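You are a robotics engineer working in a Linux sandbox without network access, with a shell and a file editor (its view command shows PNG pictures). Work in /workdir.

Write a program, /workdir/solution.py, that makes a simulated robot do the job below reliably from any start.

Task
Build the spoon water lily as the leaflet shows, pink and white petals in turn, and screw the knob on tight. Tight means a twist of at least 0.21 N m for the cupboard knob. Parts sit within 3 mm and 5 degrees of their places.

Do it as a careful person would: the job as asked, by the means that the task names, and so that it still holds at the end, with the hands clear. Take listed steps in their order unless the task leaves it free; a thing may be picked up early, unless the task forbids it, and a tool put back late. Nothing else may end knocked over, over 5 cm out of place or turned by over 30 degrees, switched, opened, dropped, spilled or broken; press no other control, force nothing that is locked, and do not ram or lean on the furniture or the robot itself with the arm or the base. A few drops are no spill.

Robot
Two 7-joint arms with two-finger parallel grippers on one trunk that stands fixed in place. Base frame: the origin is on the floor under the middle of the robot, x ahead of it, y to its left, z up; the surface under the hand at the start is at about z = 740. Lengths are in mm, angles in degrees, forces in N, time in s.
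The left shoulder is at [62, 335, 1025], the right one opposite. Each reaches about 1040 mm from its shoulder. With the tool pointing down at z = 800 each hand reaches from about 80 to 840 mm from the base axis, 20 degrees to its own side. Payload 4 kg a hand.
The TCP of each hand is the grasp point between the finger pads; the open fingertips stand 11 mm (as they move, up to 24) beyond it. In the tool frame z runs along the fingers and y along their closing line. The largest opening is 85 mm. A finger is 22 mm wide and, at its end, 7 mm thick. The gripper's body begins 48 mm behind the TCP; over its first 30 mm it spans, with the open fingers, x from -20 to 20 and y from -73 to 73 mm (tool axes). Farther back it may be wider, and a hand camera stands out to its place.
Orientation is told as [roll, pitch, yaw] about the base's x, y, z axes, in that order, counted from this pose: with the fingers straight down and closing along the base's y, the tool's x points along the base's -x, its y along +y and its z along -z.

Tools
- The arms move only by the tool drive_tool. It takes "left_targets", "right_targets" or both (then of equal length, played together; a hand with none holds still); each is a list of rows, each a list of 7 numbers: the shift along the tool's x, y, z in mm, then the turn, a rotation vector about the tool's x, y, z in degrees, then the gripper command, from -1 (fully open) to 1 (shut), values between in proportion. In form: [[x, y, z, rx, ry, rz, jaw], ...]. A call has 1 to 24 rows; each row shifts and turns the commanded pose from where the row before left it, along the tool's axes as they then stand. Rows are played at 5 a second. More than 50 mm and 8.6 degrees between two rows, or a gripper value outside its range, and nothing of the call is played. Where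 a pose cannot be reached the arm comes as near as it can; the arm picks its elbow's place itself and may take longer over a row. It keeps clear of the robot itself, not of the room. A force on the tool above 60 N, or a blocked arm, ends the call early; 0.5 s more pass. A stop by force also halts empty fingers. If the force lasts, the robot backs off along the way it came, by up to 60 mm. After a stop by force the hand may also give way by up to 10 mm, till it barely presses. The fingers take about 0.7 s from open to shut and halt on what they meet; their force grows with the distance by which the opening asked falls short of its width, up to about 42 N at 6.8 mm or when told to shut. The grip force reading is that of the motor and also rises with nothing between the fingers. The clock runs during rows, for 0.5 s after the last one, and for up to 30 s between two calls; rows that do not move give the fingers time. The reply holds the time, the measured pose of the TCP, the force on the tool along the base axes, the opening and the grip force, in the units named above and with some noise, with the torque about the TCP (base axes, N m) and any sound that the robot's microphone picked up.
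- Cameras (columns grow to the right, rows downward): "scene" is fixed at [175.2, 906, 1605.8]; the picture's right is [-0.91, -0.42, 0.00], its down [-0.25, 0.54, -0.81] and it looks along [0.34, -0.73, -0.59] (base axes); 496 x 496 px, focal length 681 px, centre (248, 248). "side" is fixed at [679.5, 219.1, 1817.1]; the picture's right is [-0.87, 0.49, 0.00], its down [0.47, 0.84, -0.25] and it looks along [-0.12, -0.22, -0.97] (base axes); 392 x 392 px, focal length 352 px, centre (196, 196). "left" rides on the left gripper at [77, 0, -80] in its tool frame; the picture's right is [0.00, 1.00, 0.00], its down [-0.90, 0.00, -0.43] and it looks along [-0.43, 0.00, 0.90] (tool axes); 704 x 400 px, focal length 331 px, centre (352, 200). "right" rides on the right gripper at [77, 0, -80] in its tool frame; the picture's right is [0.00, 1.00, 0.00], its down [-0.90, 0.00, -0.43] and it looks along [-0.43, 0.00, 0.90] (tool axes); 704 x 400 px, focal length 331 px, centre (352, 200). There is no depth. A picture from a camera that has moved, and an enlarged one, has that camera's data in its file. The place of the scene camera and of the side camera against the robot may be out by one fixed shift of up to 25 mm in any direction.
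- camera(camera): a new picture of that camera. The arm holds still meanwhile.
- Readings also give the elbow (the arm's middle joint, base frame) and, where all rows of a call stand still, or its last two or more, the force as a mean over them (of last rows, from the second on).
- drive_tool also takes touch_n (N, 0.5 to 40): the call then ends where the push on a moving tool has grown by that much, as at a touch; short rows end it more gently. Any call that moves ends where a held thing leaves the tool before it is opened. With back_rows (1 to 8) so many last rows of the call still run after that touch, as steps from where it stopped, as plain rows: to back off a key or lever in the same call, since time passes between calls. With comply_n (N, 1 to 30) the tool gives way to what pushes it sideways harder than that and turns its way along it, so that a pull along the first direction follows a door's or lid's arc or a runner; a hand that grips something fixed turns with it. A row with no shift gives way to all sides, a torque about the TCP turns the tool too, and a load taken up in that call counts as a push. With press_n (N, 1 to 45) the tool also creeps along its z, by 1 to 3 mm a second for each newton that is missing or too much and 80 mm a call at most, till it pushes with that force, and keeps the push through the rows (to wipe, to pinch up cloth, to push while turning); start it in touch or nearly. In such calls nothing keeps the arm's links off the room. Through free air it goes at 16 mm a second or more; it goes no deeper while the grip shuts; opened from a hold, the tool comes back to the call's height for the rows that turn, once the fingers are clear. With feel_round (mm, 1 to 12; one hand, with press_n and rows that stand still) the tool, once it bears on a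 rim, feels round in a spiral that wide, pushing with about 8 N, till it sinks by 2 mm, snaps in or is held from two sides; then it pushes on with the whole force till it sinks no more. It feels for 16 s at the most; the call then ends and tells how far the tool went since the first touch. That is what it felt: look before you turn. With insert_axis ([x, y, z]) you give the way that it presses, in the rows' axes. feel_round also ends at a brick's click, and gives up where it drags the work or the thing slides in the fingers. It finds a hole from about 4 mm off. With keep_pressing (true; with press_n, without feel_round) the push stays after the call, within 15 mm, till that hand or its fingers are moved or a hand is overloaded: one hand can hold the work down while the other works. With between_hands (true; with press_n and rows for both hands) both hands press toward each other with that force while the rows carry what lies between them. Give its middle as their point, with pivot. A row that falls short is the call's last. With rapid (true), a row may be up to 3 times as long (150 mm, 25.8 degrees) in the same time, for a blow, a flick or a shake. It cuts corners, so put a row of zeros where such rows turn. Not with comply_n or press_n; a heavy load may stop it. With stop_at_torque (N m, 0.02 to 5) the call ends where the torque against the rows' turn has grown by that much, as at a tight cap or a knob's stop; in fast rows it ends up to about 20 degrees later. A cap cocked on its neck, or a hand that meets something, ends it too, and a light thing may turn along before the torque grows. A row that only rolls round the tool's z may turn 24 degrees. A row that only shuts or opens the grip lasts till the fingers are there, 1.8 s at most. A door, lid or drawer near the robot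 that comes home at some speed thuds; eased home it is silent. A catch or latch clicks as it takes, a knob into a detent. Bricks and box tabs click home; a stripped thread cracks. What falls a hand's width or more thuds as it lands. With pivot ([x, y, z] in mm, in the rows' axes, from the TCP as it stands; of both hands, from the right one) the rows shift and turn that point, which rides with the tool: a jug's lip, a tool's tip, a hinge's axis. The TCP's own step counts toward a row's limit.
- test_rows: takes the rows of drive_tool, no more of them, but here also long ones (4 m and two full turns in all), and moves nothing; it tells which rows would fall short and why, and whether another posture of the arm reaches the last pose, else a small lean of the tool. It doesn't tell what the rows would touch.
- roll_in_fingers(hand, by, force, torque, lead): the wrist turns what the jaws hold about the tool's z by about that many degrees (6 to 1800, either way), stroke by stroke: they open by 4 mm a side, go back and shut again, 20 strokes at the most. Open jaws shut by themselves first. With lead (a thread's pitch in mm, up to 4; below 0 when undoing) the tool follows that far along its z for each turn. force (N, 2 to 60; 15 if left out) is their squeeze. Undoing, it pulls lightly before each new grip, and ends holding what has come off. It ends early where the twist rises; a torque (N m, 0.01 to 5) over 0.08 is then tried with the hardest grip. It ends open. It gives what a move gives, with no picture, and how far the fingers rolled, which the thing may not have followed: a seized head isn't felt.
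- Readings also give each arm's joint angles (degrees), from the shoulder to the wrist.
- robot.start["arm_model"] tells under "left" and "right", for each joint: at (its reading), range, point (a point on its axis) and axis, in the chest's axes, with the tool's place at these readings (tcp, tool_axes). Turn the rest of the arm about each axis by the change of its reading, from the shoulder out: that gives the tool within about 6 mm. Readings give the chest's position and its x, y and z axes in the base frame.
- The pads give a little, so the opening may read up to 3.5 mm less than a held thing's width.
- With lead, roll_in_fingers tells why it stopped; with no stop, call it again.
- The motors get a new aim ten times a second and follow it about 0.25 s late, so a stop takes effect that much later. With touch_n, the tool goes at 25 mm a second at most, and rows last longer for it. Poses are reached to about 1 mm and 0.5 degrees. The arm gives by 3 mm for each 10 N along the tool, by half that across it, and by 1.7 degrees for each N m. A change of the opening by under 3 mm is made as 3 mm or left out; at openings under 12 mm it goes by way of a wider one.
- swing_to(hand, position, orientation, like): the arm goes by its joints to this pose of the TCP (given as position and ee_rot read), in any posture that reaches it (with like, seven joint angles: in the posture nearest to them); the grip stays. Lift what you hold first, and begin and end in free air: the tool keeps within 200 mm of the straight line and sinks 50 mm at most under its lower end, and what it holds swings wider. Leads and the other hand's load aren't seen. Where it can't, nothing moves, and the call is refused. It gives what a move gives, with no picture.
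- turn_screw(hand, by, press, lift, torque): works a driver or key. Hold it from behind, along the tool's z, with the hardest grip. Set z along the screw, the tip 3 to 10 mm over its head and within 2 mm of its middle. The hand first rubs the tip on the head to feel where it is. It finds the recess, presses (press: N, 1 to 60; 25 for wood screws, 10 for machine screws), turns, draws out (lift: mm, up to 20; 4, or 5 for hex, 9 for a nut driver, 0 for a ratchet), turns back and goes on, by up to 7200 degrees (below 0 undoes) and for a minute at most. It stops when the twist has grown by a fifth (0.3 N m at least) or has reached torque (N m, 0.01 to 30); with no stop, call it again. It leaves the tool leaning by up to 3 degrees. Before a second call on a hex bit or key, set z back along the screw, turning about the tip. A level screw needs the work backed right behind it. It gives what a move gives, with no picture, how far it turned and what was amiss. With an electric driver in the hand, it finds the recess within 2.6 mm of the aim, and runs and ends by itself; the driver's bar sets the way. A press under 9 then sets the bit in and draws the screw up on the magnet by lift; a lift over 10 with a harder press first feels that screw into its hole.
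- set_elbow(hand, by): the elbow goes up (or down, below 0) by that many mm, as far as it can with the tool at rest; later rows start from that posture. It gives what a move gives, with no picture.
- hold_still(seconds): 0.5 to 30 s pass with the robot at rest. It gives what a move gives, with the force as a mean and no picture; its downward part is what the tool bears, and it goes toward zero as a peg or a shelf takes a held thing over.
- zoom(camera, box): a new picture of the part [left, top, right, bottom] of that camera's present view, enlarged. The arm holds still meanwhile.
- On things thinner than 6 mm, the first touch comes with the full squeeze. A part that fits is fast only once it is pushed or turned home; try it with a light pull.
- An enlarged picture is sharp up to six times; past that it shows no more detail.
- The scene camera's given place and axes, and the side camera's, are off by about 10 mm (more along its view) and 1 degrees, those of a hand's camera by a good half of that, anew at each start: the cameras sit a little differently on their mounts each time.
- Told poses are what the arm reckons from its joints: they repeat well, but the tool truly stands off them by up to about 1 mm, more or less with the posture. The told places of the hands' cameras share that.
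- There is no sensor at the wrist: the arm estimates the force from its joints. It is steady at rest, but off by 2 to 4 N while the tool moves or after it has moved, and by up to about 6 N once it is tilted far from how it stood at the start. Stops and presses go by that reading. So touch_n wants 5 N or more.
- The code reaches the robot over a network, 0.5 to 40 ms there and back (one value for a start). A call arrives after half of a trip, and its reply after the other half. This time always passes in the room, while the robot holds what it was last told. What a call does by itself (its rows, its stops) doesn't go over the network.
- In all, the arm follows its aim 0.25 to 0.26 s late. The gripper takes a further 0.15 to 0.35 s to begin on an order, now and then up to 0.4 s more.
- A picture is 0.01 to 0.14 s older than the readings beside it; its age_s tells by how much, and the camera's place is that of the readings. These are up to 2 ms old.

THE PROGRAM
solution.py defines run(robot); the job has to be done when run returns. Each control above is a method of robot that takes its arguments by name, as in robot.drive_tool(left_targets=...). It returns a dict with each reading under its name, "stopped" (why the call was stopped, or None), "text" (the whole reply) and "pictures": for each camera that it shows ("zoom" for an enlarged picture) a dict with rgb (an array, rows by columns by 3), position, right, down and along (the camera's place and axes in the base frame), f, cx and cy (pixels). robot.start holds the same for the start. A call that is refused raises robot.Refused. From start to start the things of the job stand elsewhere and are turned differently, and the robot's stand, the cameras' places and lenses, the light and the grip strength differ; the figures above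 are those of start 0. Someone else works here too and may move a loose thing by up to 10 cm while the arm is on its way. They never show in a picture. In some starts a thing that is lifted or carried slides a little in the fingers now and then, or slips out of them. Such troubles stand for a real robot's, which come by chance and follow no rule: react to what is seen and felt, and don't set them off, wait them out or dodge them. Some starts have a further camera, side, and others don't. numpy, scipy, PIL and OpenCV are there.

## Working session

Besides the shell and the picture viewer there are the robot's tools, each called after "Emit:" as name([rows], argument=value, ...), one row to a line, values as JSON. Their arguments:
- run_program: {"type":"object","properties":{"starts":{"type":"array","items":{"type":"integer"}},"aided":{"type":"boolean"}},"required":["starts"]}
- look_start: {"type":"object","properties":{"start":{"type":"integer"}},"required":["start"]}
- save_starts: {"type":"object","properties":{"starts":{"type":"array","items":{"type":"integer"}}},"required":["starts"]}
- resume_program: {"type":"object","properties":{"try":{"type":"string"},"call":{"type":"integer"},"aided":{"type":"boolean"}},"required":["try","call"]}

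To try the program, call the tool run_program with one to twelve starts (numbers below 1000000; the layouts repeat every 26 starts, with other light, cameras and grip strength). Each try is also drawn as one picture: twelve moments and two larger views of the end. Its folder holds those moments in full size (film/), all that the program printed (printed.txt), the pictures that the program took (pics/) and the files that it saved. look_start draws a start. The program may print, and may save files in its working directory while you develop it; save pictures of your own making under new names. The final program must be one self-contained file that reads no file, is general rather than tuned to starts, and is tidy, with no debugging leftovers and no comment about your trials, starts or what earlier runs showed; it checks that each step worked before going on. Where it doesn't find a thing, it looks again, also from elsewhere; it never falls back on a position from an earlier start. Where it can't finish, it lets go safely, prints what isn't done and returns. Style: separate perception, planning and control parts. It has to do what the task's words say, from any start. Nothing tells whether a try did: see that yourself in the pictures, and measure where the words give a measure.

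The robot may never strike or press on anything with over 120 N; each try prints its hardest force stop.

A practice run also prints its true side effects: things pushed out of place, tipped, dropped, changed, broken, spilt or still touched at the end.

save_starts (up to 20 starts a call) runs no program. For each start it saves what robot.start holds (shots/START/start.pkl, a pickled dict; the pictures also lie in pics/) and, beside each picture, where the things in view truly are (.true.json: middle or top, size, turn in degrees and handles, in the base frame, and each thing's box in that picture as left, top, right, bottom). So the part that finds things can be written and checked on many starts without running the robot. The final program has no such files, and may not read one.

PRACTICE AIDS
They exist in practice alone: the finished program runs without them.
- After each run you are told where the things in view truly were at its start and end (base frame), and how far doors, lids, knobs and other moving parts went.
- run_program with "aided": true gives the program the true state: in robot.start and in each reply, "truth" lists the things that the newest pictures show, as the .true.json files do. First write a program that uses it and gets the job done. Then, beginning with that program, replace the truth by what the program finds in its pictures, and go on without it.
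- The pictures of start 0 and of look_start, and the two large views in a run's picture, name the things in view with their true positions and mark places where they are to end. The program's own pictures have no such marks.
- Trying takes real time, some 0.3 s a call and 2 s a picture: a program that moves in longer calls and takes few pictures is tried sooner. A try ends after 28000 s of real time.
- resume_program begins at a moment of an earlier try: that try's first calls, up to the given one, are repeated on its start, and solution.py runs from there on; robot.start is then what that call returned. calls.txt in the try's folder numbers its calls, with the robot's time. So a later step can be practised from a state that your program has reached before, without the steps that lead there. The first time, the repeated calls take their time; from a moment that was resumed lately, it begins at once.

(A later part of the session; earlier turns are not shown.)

View /workdir/v/m.png

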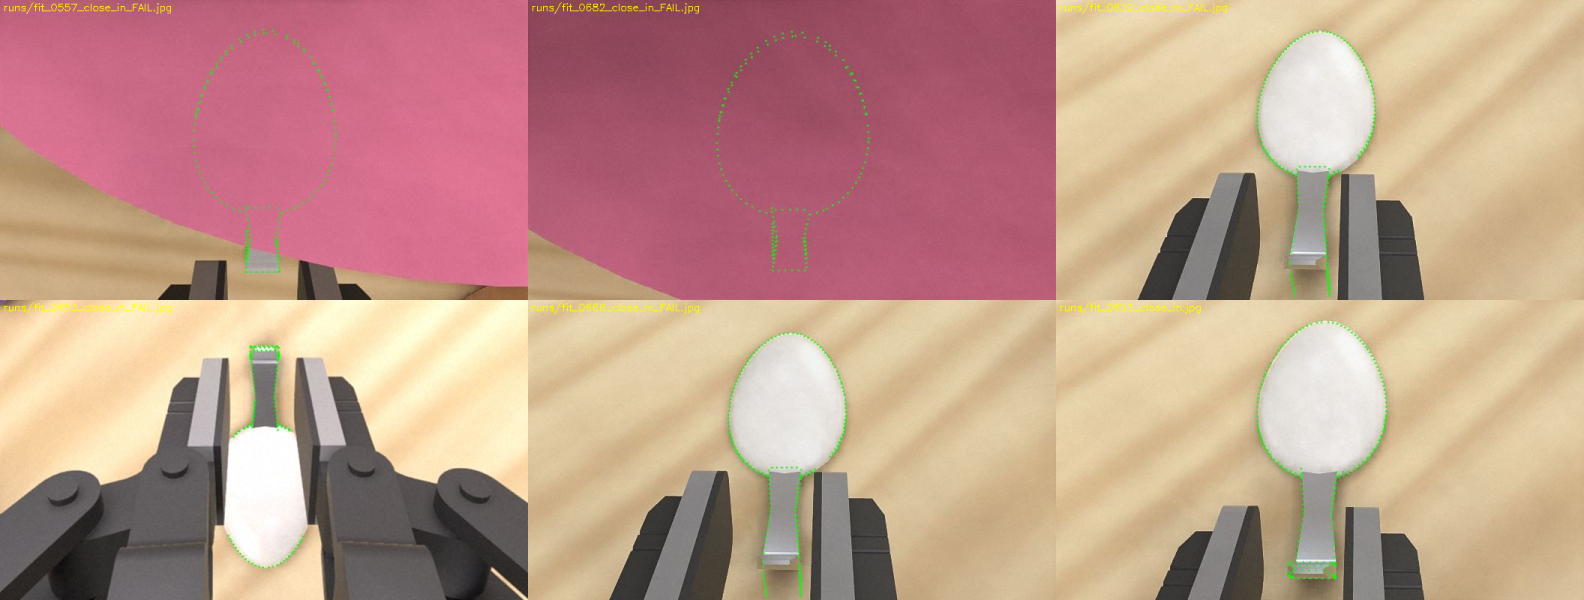

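```bash
cd /workdir && wc -l src/*.py && cat build.py && cat src/h_skills.py
```

```text
   198 src/a_geometry.py
   154 src/b_models.py
   233 src/c_fit.py
   367 src/d_find.py
   113 src/d_world.py
    94 src/e_arm.py
   653 src/f_plan.py
    87 src/f_route.py
   159 src/g_hand.py
   490 src/h_skills.py
   134 src/i_job.py
  2682 total
import sys,glob,pickle,base64,zlib,re
src=''.join(open(f).read() for f in sorted(glob.glob('/workdir/src/*.py')))
extra=''
st=[a for a in sys.argv[1:] if a.endswith('.pkl')]
if len(sys.argv)>1:
    blob=None
    if st:
        S=pickle.load(open(st[0],'rb')); S['calls']=int(re.findall(r'state_(\d+)',st[0])[0])
        blob=base64.b64encode(zlib.compress(pickle.dumps(S))).decode()
    extra=f'\n\n_RESUME={blob!r}\n'
open('/workdir/solution.py','w').write(src+extra+''.join('\n\n'+open(f).read() for f in sys.argv[1:] if f.endswith('.py')))
compile(open('/workdir/solution.py').read(),'s','exec')


# ======================================================================================
# Control: getting about and looking round
# ======================================================================================

class Mover:
    """Moves one hand at a time over the table; the other one waits at its side."""

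    # for each hand: y of the camera, and y of the middle of its picture
    STATIONS = {"right": ((-390, -465), (-220, -240), (-40, -40)), "left": ((470, 520), (280, 295), (100, 100))}
    # height, yaw, and the angles aside and up at which a thing shows
    ORBIT = ((245, 90, 0, 0), (245, 80, 28, 12), (420, 0, 0, 15), (245, 0, 28, 12), (245, 0, -28, 12),
             (245, -75, 0, 15))

    def __init__(self, robot):
        readings, self.world = dict(robot.start), World()
        self.hands = {name: Hand(robot, name, readings, self.world.ground) for name in PARKED}
        self.hand = self.hands["left"]
        self.world.ground.glance([hand.view_from(hand.lens) for hand in self.hands.values()])
        self.planner = Planner(self.world, {name: hand.arm for name, hand in self.hands.items()})

    def router(self):
        body = hand_points(round(self.hand.opening), True)
        if self.world.held:
            body = np.vstack([body, self.world.held.points])
        return Router(self.hand.arm, body, self.planner.heights(), bool(self.world.held))

    def rise(self):
        """Lifts the hand to cruising height."""
        top = self.router().overhead([self.hand.pose])
        self.hand.move(top[0] if top else raised(self.hand.pose, 60))

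    def travel(self, *path):
        """Brings the hand to cruising height over the beginning of a path."""
        self.rise()
        router = self.router()
        top = router.overhead(path)
        postures = top and router.swings(self.hand.posture, top[1])
        expect(postures, "the arm finds no way there", NoWay)
        for posture in postures[:-1]:
            self.hand.swing(posture)
        self.hand.swing(postures[-1], top[0])

    def lower(self, tool):
        self.hand.move(tool, pace=10, touch_n=14)

    def go_to_best(self, tools, costs=0.0):
        """Goes to the best of some poses in the free air; returns whether it reaches any."""
        for tool in itertools.islice(self.router().ranked(tools, self.hand.posture, costs), 4):
            with contextlib.suppress(NoWay):
                self.travel(tool)
                return True
        return False

    def park(self):
        side = PARKED[self.hand.name]
        if np.linalg.norm((side - self.hand.pose[:3, 3])[:2]) > 10 or self.hand.pose[2, 3] < side[2] - 10:
            options = list(itertools.product((0, 50, 100), (90 * self.hand.side, 180)))
            tools = [shift(side + higher * Z) @ turn(Z, yaw) @ TOOL_DOWN for higher, yaw in options]
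            expect(self.go_to_best(tools, np.array(options)[:, 0] / 100), "the hand can't be parked")

    def use(self, name):
        if name != self.hand.name:
            self.park()
            self.hand = self.hands[name]

    def station_view(self, y, middle):
        camera = camera_pose([520, y, TABLE + 410], [600, middle, TABLE], self.hand.side * Y)
        self.travel(camera @ inverse(CAMERA_MOUNT))
        return self.hand.look_sharply()

    def calibrate(self):
        """Measures where the camera sits on the hand, by looking at one thing with the wrist turned many ways."""
        def awkwardness(thing):
            return (np.linalg.norm(thing.centre[:2] - [540, 200 * self.hand.side]) / 800 - thing.score
                    + sum(same_place(thing, other) for other in tried) + (tilt_of(thing.pose) > 90))

        tried = []
        for station in self.STATIONS[self.hand.name][1:] * 2:
            view = self.station_view(*station)
            found = [thing for thing, _ in sightings(view, ["pink spoon", "teaspoon", "large hub", "small hub"], [])]
            if found:
                tried.append(min(found, key=awkwardness))
                if self.calibrate_on(tried[-1]):
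                    return
        raise Setback(f"the {self.hand.name} camera could not be calibrated")

    def calibrate_on(self, thing):
        hand, marks, miss = self.hand, [], np.inf
        for height, yaw, aside, up in self.ORBIT:
            if self.go_to_best([looking_down(thing.centre, height, hand.side * yaw - 90, hand.side * aside, up)]):
                view = hand.look(thing.points, 25)
                guesses = [shift(offset) @ thing.pose for offset in corners((-10, 0, 10), (-10, 0, 10), [0])]
                fit = best_fit(thing.solid, guesses, [view], [8, 8, 8, 2, 2, 4], (3, 1.5, 0.8, 0.4, 0.3))
                if fit.score > FOUND:
                    seen = inverse(view.camera) @ fit.pose
                    marks.append((view.tool, place(seen, centre_of(thing.kind))))
                    hand.mount, miss = fit_mount(marks)
                    thing.pose = view.tool @ hand.mount @ seen
        if len(marks) < len(self.ORBIT) - 1 or miss > 0.7:
            hand.mount = CAMERA_MOUNT
        return hand.mount is not CAMERA_MOUNT

    def survey(self):
        views = []
        for name, stations in self.STATIONS.items():
            self.use(name)
            self.rise()
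            self.hand.grip(WIDEST)
            if self.hand.mount is CAMERA_MOUNT:
                self.calibrate()
            views += [self.station_view(*station) for station in stations]
        self.world.survey(views)

    def view_over(self, point, height=290.0, side=None):
        """A sharp view of a point from about straight above, or from a side; None if there is none."""
        self.rise()
        if not self.world.held:
            self.hand.grip(WIDEST)
        inward = unit((self.hand.arm.shoulder - point) * [1, 1, 0])
        top = point + height * Z + (0 if side is None else place(turn(Z, side), 0.45 * height * X))
        options = list(itertools.product((0, 60, 120, 200), range(0, 360, 45)))
        tools = [camera_pose(top + back * inward, point, turn(Z, yaw)[:3, 0]) @ turn(X, -10) @ inverse(CAMERA_MOUNT)
                 for back, yaw in options]
        return self.hand.look_sharply() if self.go_to_best(tools, np.array(options)[:, 0] / 200) else None

    def look_over(self, point, height=290.0, sides=(90, -90)):
        """Brings what is known of a place up to date, with the hand on its side of the table."""
        if not self.world.held and point[1] * self.hand.side < -150:
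            self.use("left" if point[1] > 0 else "right")
        views = [self.view_over(point, height, side) for side in sides]
        if any(views):
            self.world.review([view for view in views if view])

    def load(self):
        """The held thing as something that may stand before the lens."""
        held = self.world.held
        return [(held.solid, self.hand.pose @ held.pose)] if held else []

    def find_lily(self):
        for side in (None, 180, 90, -90):
            view = self.view_over(self.world.crown.centre, 330, side)
            if view and self.world.follow_lily([view], self.load()):
                return
        raise Setback("the lily is nowhere to be seen")


# ======================================================================================
# Control: taking parts, building them in and putting them down
# ======================================================================================

class Handler(Mover):
    HOVER, NEAR = 35.0, 13.0
    TIGHT = 0.21                # N m

    def __init__(self, robot):
        super().__init__(robot)
        self.grasp = None
        self.firm = False       # whether the present hold is good for building the thing in
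        self.gripped = None     # how the held thing sat in the fingers when it last slid or was taken
        self.aim = None         # the tool's pose for the grasp or the seat at hand
        self.lost_at = None     # where a thing was last known to be
        self.twist = 0.0        # what the knob has been tightened with

    def obstacles(self, *without):
        """All that may hide something from the camera at present."""
        return as_obstacles(self.world.others(*without)) + ([] if self.world.held in without else self.load())

    def lose(self, thing, why):
        self.lost_at = thing.centre
        self.world.forget(thing)
        raise Setback(f"the {thing.kind} {why}")

    def reach_for(self, pick):
        """Brings the fingertips to just before a thing."""
        self.use(pick.hand)
        hand, world, thing, grasp = self.hand, self.world, pick.thing, pick.grasp
        planned, self.aim = self.planner.pick_cost(hand.name, thing, grasp), thing.pose @ grasp.tool
        self.rise()
        hand.grip(grasp.opening)
        self.travel(raised(grasp.backed(self.aim), self.HOVER), grasp.backed(self.aim))
        self.lost_at = thing.centre
        world.review([hand.look()])
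        expect(thing in world.things, f"the {thing.kind} is no longer where it was")
        if thing in world.lily:
            self.lower(raised(thing.pose @ grasp.tool, self.HOVER))
            self.measure_base(world.crown, [hand.look(world.crown.points, 10)], 3.0)
        else:
            self.close_in(thing, grasp)
        expect(self.planner.pick_cost(hand.name, thing, grasp) < max(planned + 1, Planner.DETOUR),
               f"there is less room round the {thing.kind} than it seemed")
        hand.settle(grasp.backed(thing.pose @ grasp.tool, 8), fingertip(grasp.width) * Z)

    def seize(self, pick):
        self.reach_for(pick)
        hand, thing, grasp = self.hand, pick.thing, pick.grasp
        hand.line(thing.pose @ grasp.tool, pace=2, still=1, touch_n=7)
        arrived = np.linalg.norm((hand.pose - thing.pose @ grasp.tool)[:3, 3]) < 2.5
        if arrived:
            hand.grip(0)
        if not arrived or not max(grasp.width - 6, 1.5) < hand.opening < grasp.width + 2.5:
            hand.grip(grasp.opening)
            hand.move(grasp.backed(hand.pose, self.NEAR))
            self.lose(thing, "is not between the fingers as it should be" if arrived else "is barred to the fingers")
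        self.world.forget(thing)

    def take(self, pick):
        self.seize(pick)
        self.grasp, self.firm = replace(pick.grasp, reach=0.0), pick.grasp.firm
        self.gripped = inverse(self.hand.pose) @ pick.thing.pose
        self.world.held, self.lost_at = Thing(pick.thing.kind, self.gripped), None
        self.hand.move(pick.grasp.backed(self.hand.pose), pace=10)
        self.hand.move(raised(self.hand.pose, self.HOVER), pace=15)
        self.aim = None
        self.check_hold()

    def drag(self, pick):
        """Moves the lily or a rack just over the table."""
        self.seize(pick)
        hand, world, start = self.hand, self.world, self.hand.pose
        if not hand.line(raised(start, 4), pace=2):
            hand.line(shift(pick.pull) @ raised(start, 4), pace=3, still=1, touch_n=15)
        pull = (hand.pose - start)[:3, 3] * [1, 1, 0]
        hand.line(shift(pull) @ start, pace=2, still=2)
        hand.grip(pick.grasp.opening)
        world.moved[pick.thing.kind] += pull
        if pick.thing in world.lily:
            world.move_lily(pick.thing, shift(pull) @ pick.thing.pose)
        else:
            world.loose.append(Thing(pick.thing.kind, shift(pull) @ pick.thing.pose))
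        hand.move(raised(hand.pose, 2 * self.HOVER), pace=10)
        self.aim = self.lost_at = None
        if pick.thing in world.lily:
            self.find_lily()
        self.look_over(pick.thing.centre, 330.0)

    def line_up(self, pick):
        """Turns the small hub on the rod, so that its slots stand over the petals as the leaflet shows."""
        self.seize(pick)
        hand, hub = self.hand, pick.thing
        turned = hub.pose @ turn(Z, misalignment(self.world))
        hand.line(turned @ inverse(hub.pose) @ hand.pose, still=2)
        self.world.move_lily(hub, turned)
        hand.grip(pick.grasp.opening)
        hand.move(raised(hand.pose, self.HOVER), pace=10)
        self.aim = self.lost_at = None
        self.measure_base(hub, [hand.look(hub.points, 10)], 3.0)

    def push(self, pick):
        """Pushes a spoon over the table with the shut fingers."""
        self.reach_for(pick)
        hand, thing = self.hand, pick.thing
        hand.move(thing.pose @ pick.grasp.tool, pace=2, still=1, touch_n=7)
        self.world.forget(thing)
        hand.line(shift(pick.pull) @ thing.pose @ pick.grasp.tool, pace=4, touch_n=9)
        hand.line(shift(-5 * unit(pick.pull)) @ hand.pose, pace=5, touch_n=9)
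        self.planner.failures[hand.name].append(self.aim)
        self.aim, self.lost_at = None, thing.centre + pick.pull
        hand.move(raised(hand.pose, self.HOVER), pace=10)

    def close_in(self, thing, grasp):
        """Comes down to just before a thing, measuring it on the way."""
        self.lower(raised(grasp.backed(thing.pose @ grasp.tool, self.NEAR), self.HOVER - self.NEAR))
        views = [self.hand.look(thing.points, 10)]
        seen = refit_lying(thing, views[0], views, (2, 1, 0.5, 0.3), self.world.others(thing))
        if seen.score < FOUND:
            self.lose(thing, "is no longer where it was")
        if not grasp.width:
            otherwise = np.linalg.norm(seen.centre - thing.centre) > 6
            pose = shift((seen.centre - thing.centre) * [1, 1, 0]) @ thing.pose
        elif "spoon" in thing.kind:
            otherwise, pose = gap_between(thing, seen.pose) > 8, seen.pose
        else:
            otherwise = angle_between(seen.pose[:3, 2], thing.pose[:3, 2]) > 12
            pose = shift(seen.centre - thing.centre) @ thing.pose
        thing.pose = seen.pose if otherwise else pose
        expect(not otherwise, f"the {thing.kind} lies otherwise than it seemed")
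        near = grasp.backed(thing.pose @ grasp.tool, self.NEAR)
        expect(self.planner.reaches(self.hand.name, near), f"the arm has no room to take the {thing.kind} so")
        self.lower(near)
        if grasp.width:
            views, others = views + [self.hand.look(thing.points)], self.obstacles(thing)
            if fit_solid(thing.solid, pose, views[1:], lying_slack(thing, 1), (1, 0.5), others).score < 0.35:
                self.lose(thing, "is no longer where it was")
            thing.pose = fit_solid(thing.solid, pose, views, lying_slack(thing, 1.5), (1.5, 0.7, 0.4, 0.3), others).pose
            thing.pose = grounded(thing, views[-1])

    def check_hold(self):
        """Measures how the held thing sits in the fingers. If it has slid and little of it shows,
        the hold is no longer trusted."""
        hand, held = self.hand, self.world.held
        views, others = [hand.look(place(hand.pose, held.points), 8)], self.obstacles(held)
        expect(self.is_holding(), f"the {held.kind} has slipped out")
        slack, blurs = [1, 1, 1, 3, 3, 3] if "spoon" in held.kind else [2, 2, 2, 3, 4, 3], (2, 1, 0.5, 0.3)
        fit = fit_solid(held.solid, hand.pose @ self.gripped, views, slack, blurs, others)
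        if fit.score < 0.6:
            tips = shift(0, 0, fingertip(self.grasp.width) - 3)
            guesses = [hand.pose @ shift(x, 0, z) @ tips @ turn(Y, angle) @ inverse(tips) @ self.gripped
                       for x, z, angle in itertools.product((-5, 0, 5), (-5, 0, 5), range(-24, 25, 12))]
            other = best_fit(held.solid, guesses, views, [2, 2, 2, 3, 4, 3], blurs, others)
            fit = other if other.score > fit.score + 0.15 and other.count > 0.75 * fit.count else fit
        held.pose = inverse(hand.pose) @ fit.pose
        slid = gap_between(held, self.gripped)
        if fit.score < 0.45 or (slid > 5 and fit.count < 60):
            self.firm = False
        elif slid > 2.5 and fit.count >= 60:
            self.gripped = held.pose

    def is_holding(self):
        return self.hand.opening > max(self.grasp.width - 7, 1.0)

    def tool_for(self, seat, height=0.0):
        return raised(seat.pose, height) @ inverse(self.world.held.pose)

    def height_over(self, seat):
        return (self.hand.pose @ self.world.held.pose - seat.pose)[2, 3]

    def choose_seat(self, seats):
        return self.planner.best_seat(self.hand.name, self.world.held, self.grasp.width, seats)

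    def let_go(self, rise):
        """Opens the fingers and backs away; returns the thing at the place where it was left."""
        hand, thing = self.hand, Thing(self.world.held.kind, self.hand.pose @ self.world.held.pose)
        hand.grip(max(self.grasp.width + 6, 14))
        self.world.held, self.lost_at = None, thing.centre
        hand.move(self.grasp.backed(hand.pose, self.NEAR), pace=5)
        hand.move(raised(hand.pose, rise - self.NEAR), pace=15)
        return thing

    def put_down(self, wanted):
        """Lays the held thing on a free spot, so that it can be taken anew for a wanted seat."""
        kind = self.world.held.kind
        choices = (seats + [Seat(raised(seat.pose, 7), seat.rise, cost=seat.cost + 4) for seat in seats]
                   for seats in self.planner.resting_seats(kind, wanted))
        seat = next(filter(None, map(self.choose_seat, choices)), None)
        expect(seat, f"there is no place to put the {kind} down")
        self.travel(self.tool_for(seat, seat.rise), self.tool_for(seat))
        self.lower(self.tool_for(seat, seat.rise))
        self.check_hold()
        if not self.hand.line(self.tool_for(seat, 10), pace=5, touch_n=10):
            self.hand.line(self.tool_for(seat, 0.3), pace=2, still=1, touch_n=6)
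        self.let_go(self.HOVER)

    def peek(self, seat):
        """Looks past the held thing at the place where it is to go in."""
        hand, held, base = self.hand, self.world.held, seat.base
        top = self.router().overhead([self.tool_for(seat, seat.rise), self.tool_for(seat)])
        expect(top, "the arm finds no way to the lily")
        mouth = place(seat.pose, ring(5, seat.entry, 8))
        body = place(base.pose, base.solid.pieces[0].points[::3]) + 3 * Z
        hubs = as_obstacles(self.world.built("large hub", "small hub"))
        offsets = np.vstack([np.zeros(3), *(ring(radius, 0, 8) for radius in (30, 55, 80))])
        tools, shown = [shift(offset) @ top[0] for offset in offsets], []
        for tool in tools:
            view, load = hand.view_from(hand.lens, tool), [(held.solid, tool @ held.pose)]
            shown.append(view.shows(body, load, 3).mean() + view.shows(mouth, load + hubs, -0.5).mean())
        costs = np.linalg.norm(offsets, axis=1) / 150 - 2 * np.array(shown)
        expect(self.go_to_best(tools, costs), "the arm finds no way to the lily")
        self.measure_base(base, [hand.look(base.points, 10)], 3.0)

    def measure_base(self, base, views, doubt):
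        """Measures the lily by one of its parts, which may be off by some mm and, if a hub, turned."""
        slack = doubt * np.array([1, 1, 0.3, 0.05, 0.05, 1.5])
        turns = doubt * np.array([0, -3, 3, -6, 6] if "hub" in base.kind and doubt > 1 else [0])
        fit = best_fit(base.solid, [base.pose @ turn(Z, angle) for angle in turns], views, slack, (doubt, 1, 0.5, 0.3),
                       self.obstacles(base), doubt=lambda pose: angle_between(pose[:3, 0], base.pose[:3, 0]) / 400)
        if fit.score < 0.45:
            self.find_lily()
            raise Setback(f"the {base.kind} is not where it was")
        self.world.move_lily(base, fit.pose)

    def seat_now(self, slots):
        """The best seat for the held part, rather in one of these slots."""
        seats = seats_for(self.world.held.kind, self.world)
        for seat in seats:
            seat.cost = 0.0 if seat.slot in slots else 3.0
        return self.choose_seat(seats)

    def build_in(self, wanted):
        """Puts the held part into the lily; returns whether it can be brought there as it is held."""
        slots = [seat.slot for seat in wanted]
        seat = self.seat_now(slots)
        if seat:
            self.peek(seat)
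            self.check_hold()
            seat = self.seat_now([seat.slot])
        if not seat or not self.firm or (self.world.held.kind == "knob" and not self.holds_squarely()):
            return False
        self.aim = self.tool_for(seat)
        self.approach(seat)
        seat = self.insert(seat)
        if self.world.held.kind == "knob":
            self.screw_on()
        else:
            thing = self.let_go(self.HOVER)
            expect(self.confirm(thing.kind, [seat], [self.hand.look(thing.points)]),
                   f"the {thing.kind} does not sit in its place")
        self.aim = self.lost_at = None
        return True

    def holds_squarely(self):
        """Whether the held part's axis is that of the tool."""
        pose = self.world.held.pose
        return abs(pose[0, 3]) < 1.5 and abs(pose[0, 2]) < np.sin(np.radians(4))

    def approach(self, seat):
        hover = self.tool_for(seat, seat.rise)
        top = self.router().overhead([hover, self.tool_for(seat)])
        expect(top, "the arm finds no way to the lily")
        if np.linalg.norm(rotation_vector(inverse(self.hand.pose) @ top[0])) < 15:
            self.hand.move(top[0], pace=20)
        else:
            self.travel(hover, self.tool_for(seat))
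        self.lower(hover)

    def insert(self, seat):
        """Brings the held part down into its seat; returns that seat as last measured."""
        hand, held, base = self.hand, self.world.held, seat.base
        for attempt in range(3):
            self.check_hold()
            expect(self.firm, f"the {held.kind} has slid in the fingers")
            if seat.slot is not None:
                self.measure_base(base, [hand.look(base.points)], 1.0)
                seat = slot_seat(base, seat.slot)
            hand.move(self.tool_for(seat, seat.entry + 3), pace=10, touch_n=10)
            hand.settle(self.tool_for(seat, seat.entry + 3), held.pose[:3, 3])
            hand.line(self.tool_for(seat, -4), pace=3, touch_n=7)
            expect(self.is_holding(), f"the {held.kind} has slipped out")
            entered = self.height_over(seat) < seat.entry - 4      # drawn out now, it could take its base along
            if (attempt or entered) and self.height_over(seat) > 1.5:
                hand.play([[0] * 6] * 5, press_n=8, feel_round=3, insert_axis=hand.downward)
            if self.height_over(seat) < max(seat.entry - 4, 1.5):
                return seat
            hand.move(raised(hand.pose, seat.rise - self.height_over(seat)), pace=8)
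        self.firm = False
        raise Setback(f"the {held.kind} does not go in")

    def confirm(self, kind, seats, views):
        """Checks that a part sits in one of these seats, if need be from other sides as well."""
        enough = 0.68 if "spoon" in kind else FOUND
        for side in (None, 90, -90, 180):
            if views:
                fits = [fit_solid(SHAPES[kind], seat.pose, views[-2:], [1.5, 1.5, 1.5, 2, 3, 3], (2, 1, 0.5, 0.3),
                                  self.obstacles()) for seat in seats]
                fit, seat = max(zip(fits, seats), key=lambda pair: pair[0].score)
                off = inverse(seat.pose) @ fit.pose
                level = tilt_of(off) < (6 if "spoon" in kind else 12)
                if fit.score > enough and np.linalg.norm(off[:3, 3]) < 3 and level and kind != "knob":
                    pose = fit.pose if "spoon" in kind else seat.pose @ turn(Z, heading(off[:, 0]))
                    self.world.lily.append(Thing(kind, pose))
                    return True
            if side != 180:
                views = views + list(filter(None, [self.view_over(Thing(kind, seats[0].pose).centre, 220, side)]))
        if views and fit.score > enough:
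            self.world.loose.append(Thing(kind, fit.pose))
        return False

    def screw_on(self):
        """Turns the knob down its thread and tightens it. The hand is set square anew after every two turns."""
        hand, square, turns, twists = self.hand, self.hand.pose, 0.0, [0.0]
        while max(twists) < self.TIGHT + 0.03 and len(twists) < 5 and turns < 24:
            angle, stopped = hand.roll(by=720, force=15, torque=0.3, lead=KNOB_LEAD)
            turns += angle / 360
            self.square_up(raised(square, -min(turns * KNOB_LEAD, KNOB_TRAVEL)))
            if stopped or turns * KNOB_LEAD > KNOB_TRAVEL + 3:
                twists.append(self.tighten())
        self.twist = max(twists)
        self.world.lily.append(self.let_go(self.HOVER))

    def square_up(self, square):
        """Brings the open hand back onto the axis of a pose, with room for the wrist to turn on."""
        self.hand.grip(self.grasp.opening)
        for share in (0.0, 0.5, 1.0):
            turned = self.hand.pose @ turn(Z, share * (-35 - self.hand.wrist_roll))
            self.hand.move(square @ turn(Z, heading((inverse(square) @ turned)[:, 0])), touch_n=12)

    def tighten(self):
        """Turns the knob on with the hardest grip, by one of its lobes at the most; returns the greatest twist,
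        taken as a mean over some steps and set against that of the same steps in the free air."""
        twists, means = self.hand.twists(2.0), []
        free = np.mean(list(itertools.islice(twists, 10)))
        self.hand.grip(0)
        expect(self.is_holding(), "the knob has come off")
        borne = list(itertools.islice(twists, 7))
        while len(borne) < 24 and max(means, default=0) < self.TIGHT + 0.07:
            borne.append(next(twists))
            means.append(np.mean(borne[-8:]) - free)
        self.hand.grip(self.grasp.opening)
        return max(means)
```

```bash
cd /workdir && cat src/i_job.py
```

```text
# ======================================================================================
# The job
# ======================================================================================

class GiveUp(Exception):
    """The job can't be finished."""


class Job(Handler):
    """The leaflet's steps in their order."""

    PATIENCE = 14               # moves and tries for one part
    VANTAGES = [np.array([x, y, TABLE]) for y in (-450, -150, 150, 450) for x in (400, 720)]

    def __init__(self, robot):
        super().__init__(robot)
        self.linings_left = 3

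    def lacking(self, kinds):
        return [kind for kind in kinds if len(self.world.built(kind)) < LOOKS[kind].count]

    def next_kinds(self):
        return next(filter(None, map(self.lacking, STEPS)), [])

    def do(self):
        while self.next_kinds():
            self.persist(self.advance)
        if self.twist < self.TIGHT:
            raise GiveUp("the knob does not get tight")

    def persist(self, step):
        """Repeats a step till it tells that it has worked."""
        for _ in range(self.PATIENCE):
            try:
                if step():
                    return
            except (Setback, ValueError, cv2.error) as setback:     # the last two: a picture that is of no use
                print(f"Trying again: {setback}.")
                self.recover()
        raise GiveUp("a step keeps failing")

    def recover(self):
        self.hand.rest(1.0)
        if self.aim is not None:
            self.planner.failures[self.hand.name].append(self.aim)
            self.aim = None
        if self.world.held and not self.is_holding():
            self.lost_at = place(self.hand.pose, self.world.held.centre) * [1, 1, 0] + (TABLE + 10) * Z
            self.world.held = None

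    def advance(self):
        """One move toward the next part's being built in; returns whether it is."""
        world, kinds, built = self.world, self.next_kinds(), len(self.world.lily)
        if world.held:
            return self.deliver(seats_for(world.held.kind, world) if world.held.kind in kinds else [])
        self.find(kinds)
        if kinds == ["stand"]:
            world.lily = world.lying("stand")
            world.forget(world.crown)
        if len(world.lily) > built:
            return True
        pick = self.choose_pick(kinds)
        if pick.pull is not None:
            (self.drag if pick.grasp.width else self.push)(pick)
        elif pick.thing in world.lily:
            self.linings_left -= 1
            self.line_up(pick)
        else:
            self.take(pick)
            self.firm &= pick.direct
            return self.deliver(pick.seats)
        return False

    def deliver(self, wanted):
        """Builds the held part in, or else puts it down at a better place."""
        if wanted and self.firm and self.build_in(wanted):
            return True
        self.put_down(wanted)
        return False

    def choose_pick(self, kinds):
        pick = (self.planner.stand_pick()
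                or (self.linings_left and self.planner.lining_pick())
                or (self.world.built("large hub") and self.planner.clearing_pick())
                or self.planner.next_pick(kinds, self.hand.name))
        if not pick:
            self.lose(self.world.lying(*kinds)[0], "can't be taken as it seems to lie")
        return pick

    def find(self, kinds):
        """Looks for what has been lost, and makes sure that all parts of these kinds are known."""
        def lacks(some):
            return sorted(set(some) & set(self.world.missing()))

        if self.world.ground.edges is None:
            self.survey()
        if self.lost_at is not None:
            if self.world.lily and np.linalg.norm((self.lost_at - self.world.crown.centre)[:2]) < 100:
                for kind in lacks(kinds):
                    self.confirm(kind, seats_for(kind, self.world), [])
            for point in [self.lost_at, *(self.lost_at + ring(130, 0, 4))]:
                if lacks(PARTS):
                    self.look_over(point)
            self.lost_at = None
        for point in self.world.ground.unknown_places()[:4] + self.VANTAGES:
            if lacks(kinds):
                self.look_over(point, 340.0)
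        if lacks(kinds):
            self.world.vanished.clear()
            self.survey()
        if lacks(kinds):
            raise GiveUp(f"a {lacks(kinds)[0]} is nowhere to be seen")

    def withdraw(self):
        """Puts down what the hand holds, and clears the table; returns whether that is done."""
        if self.world.held:
            self.put_down([])
        self.park()
        return True


def run(robot):
    job = Job(robot)
    try:
        job.do()
        print(f"The lily is built, and its knob is tightened with about {job.twist:.2f} N m.")
    except GiveUp as reason:
        print(f"Stopped: {reason}. Not built in: {', '.join(job.lacking(PARTS)) or 'nothing'}.")
    try:
        job.persist(job.withdraw)
    except GiveUp:
        print("The hand could not be brought to its side.")
```

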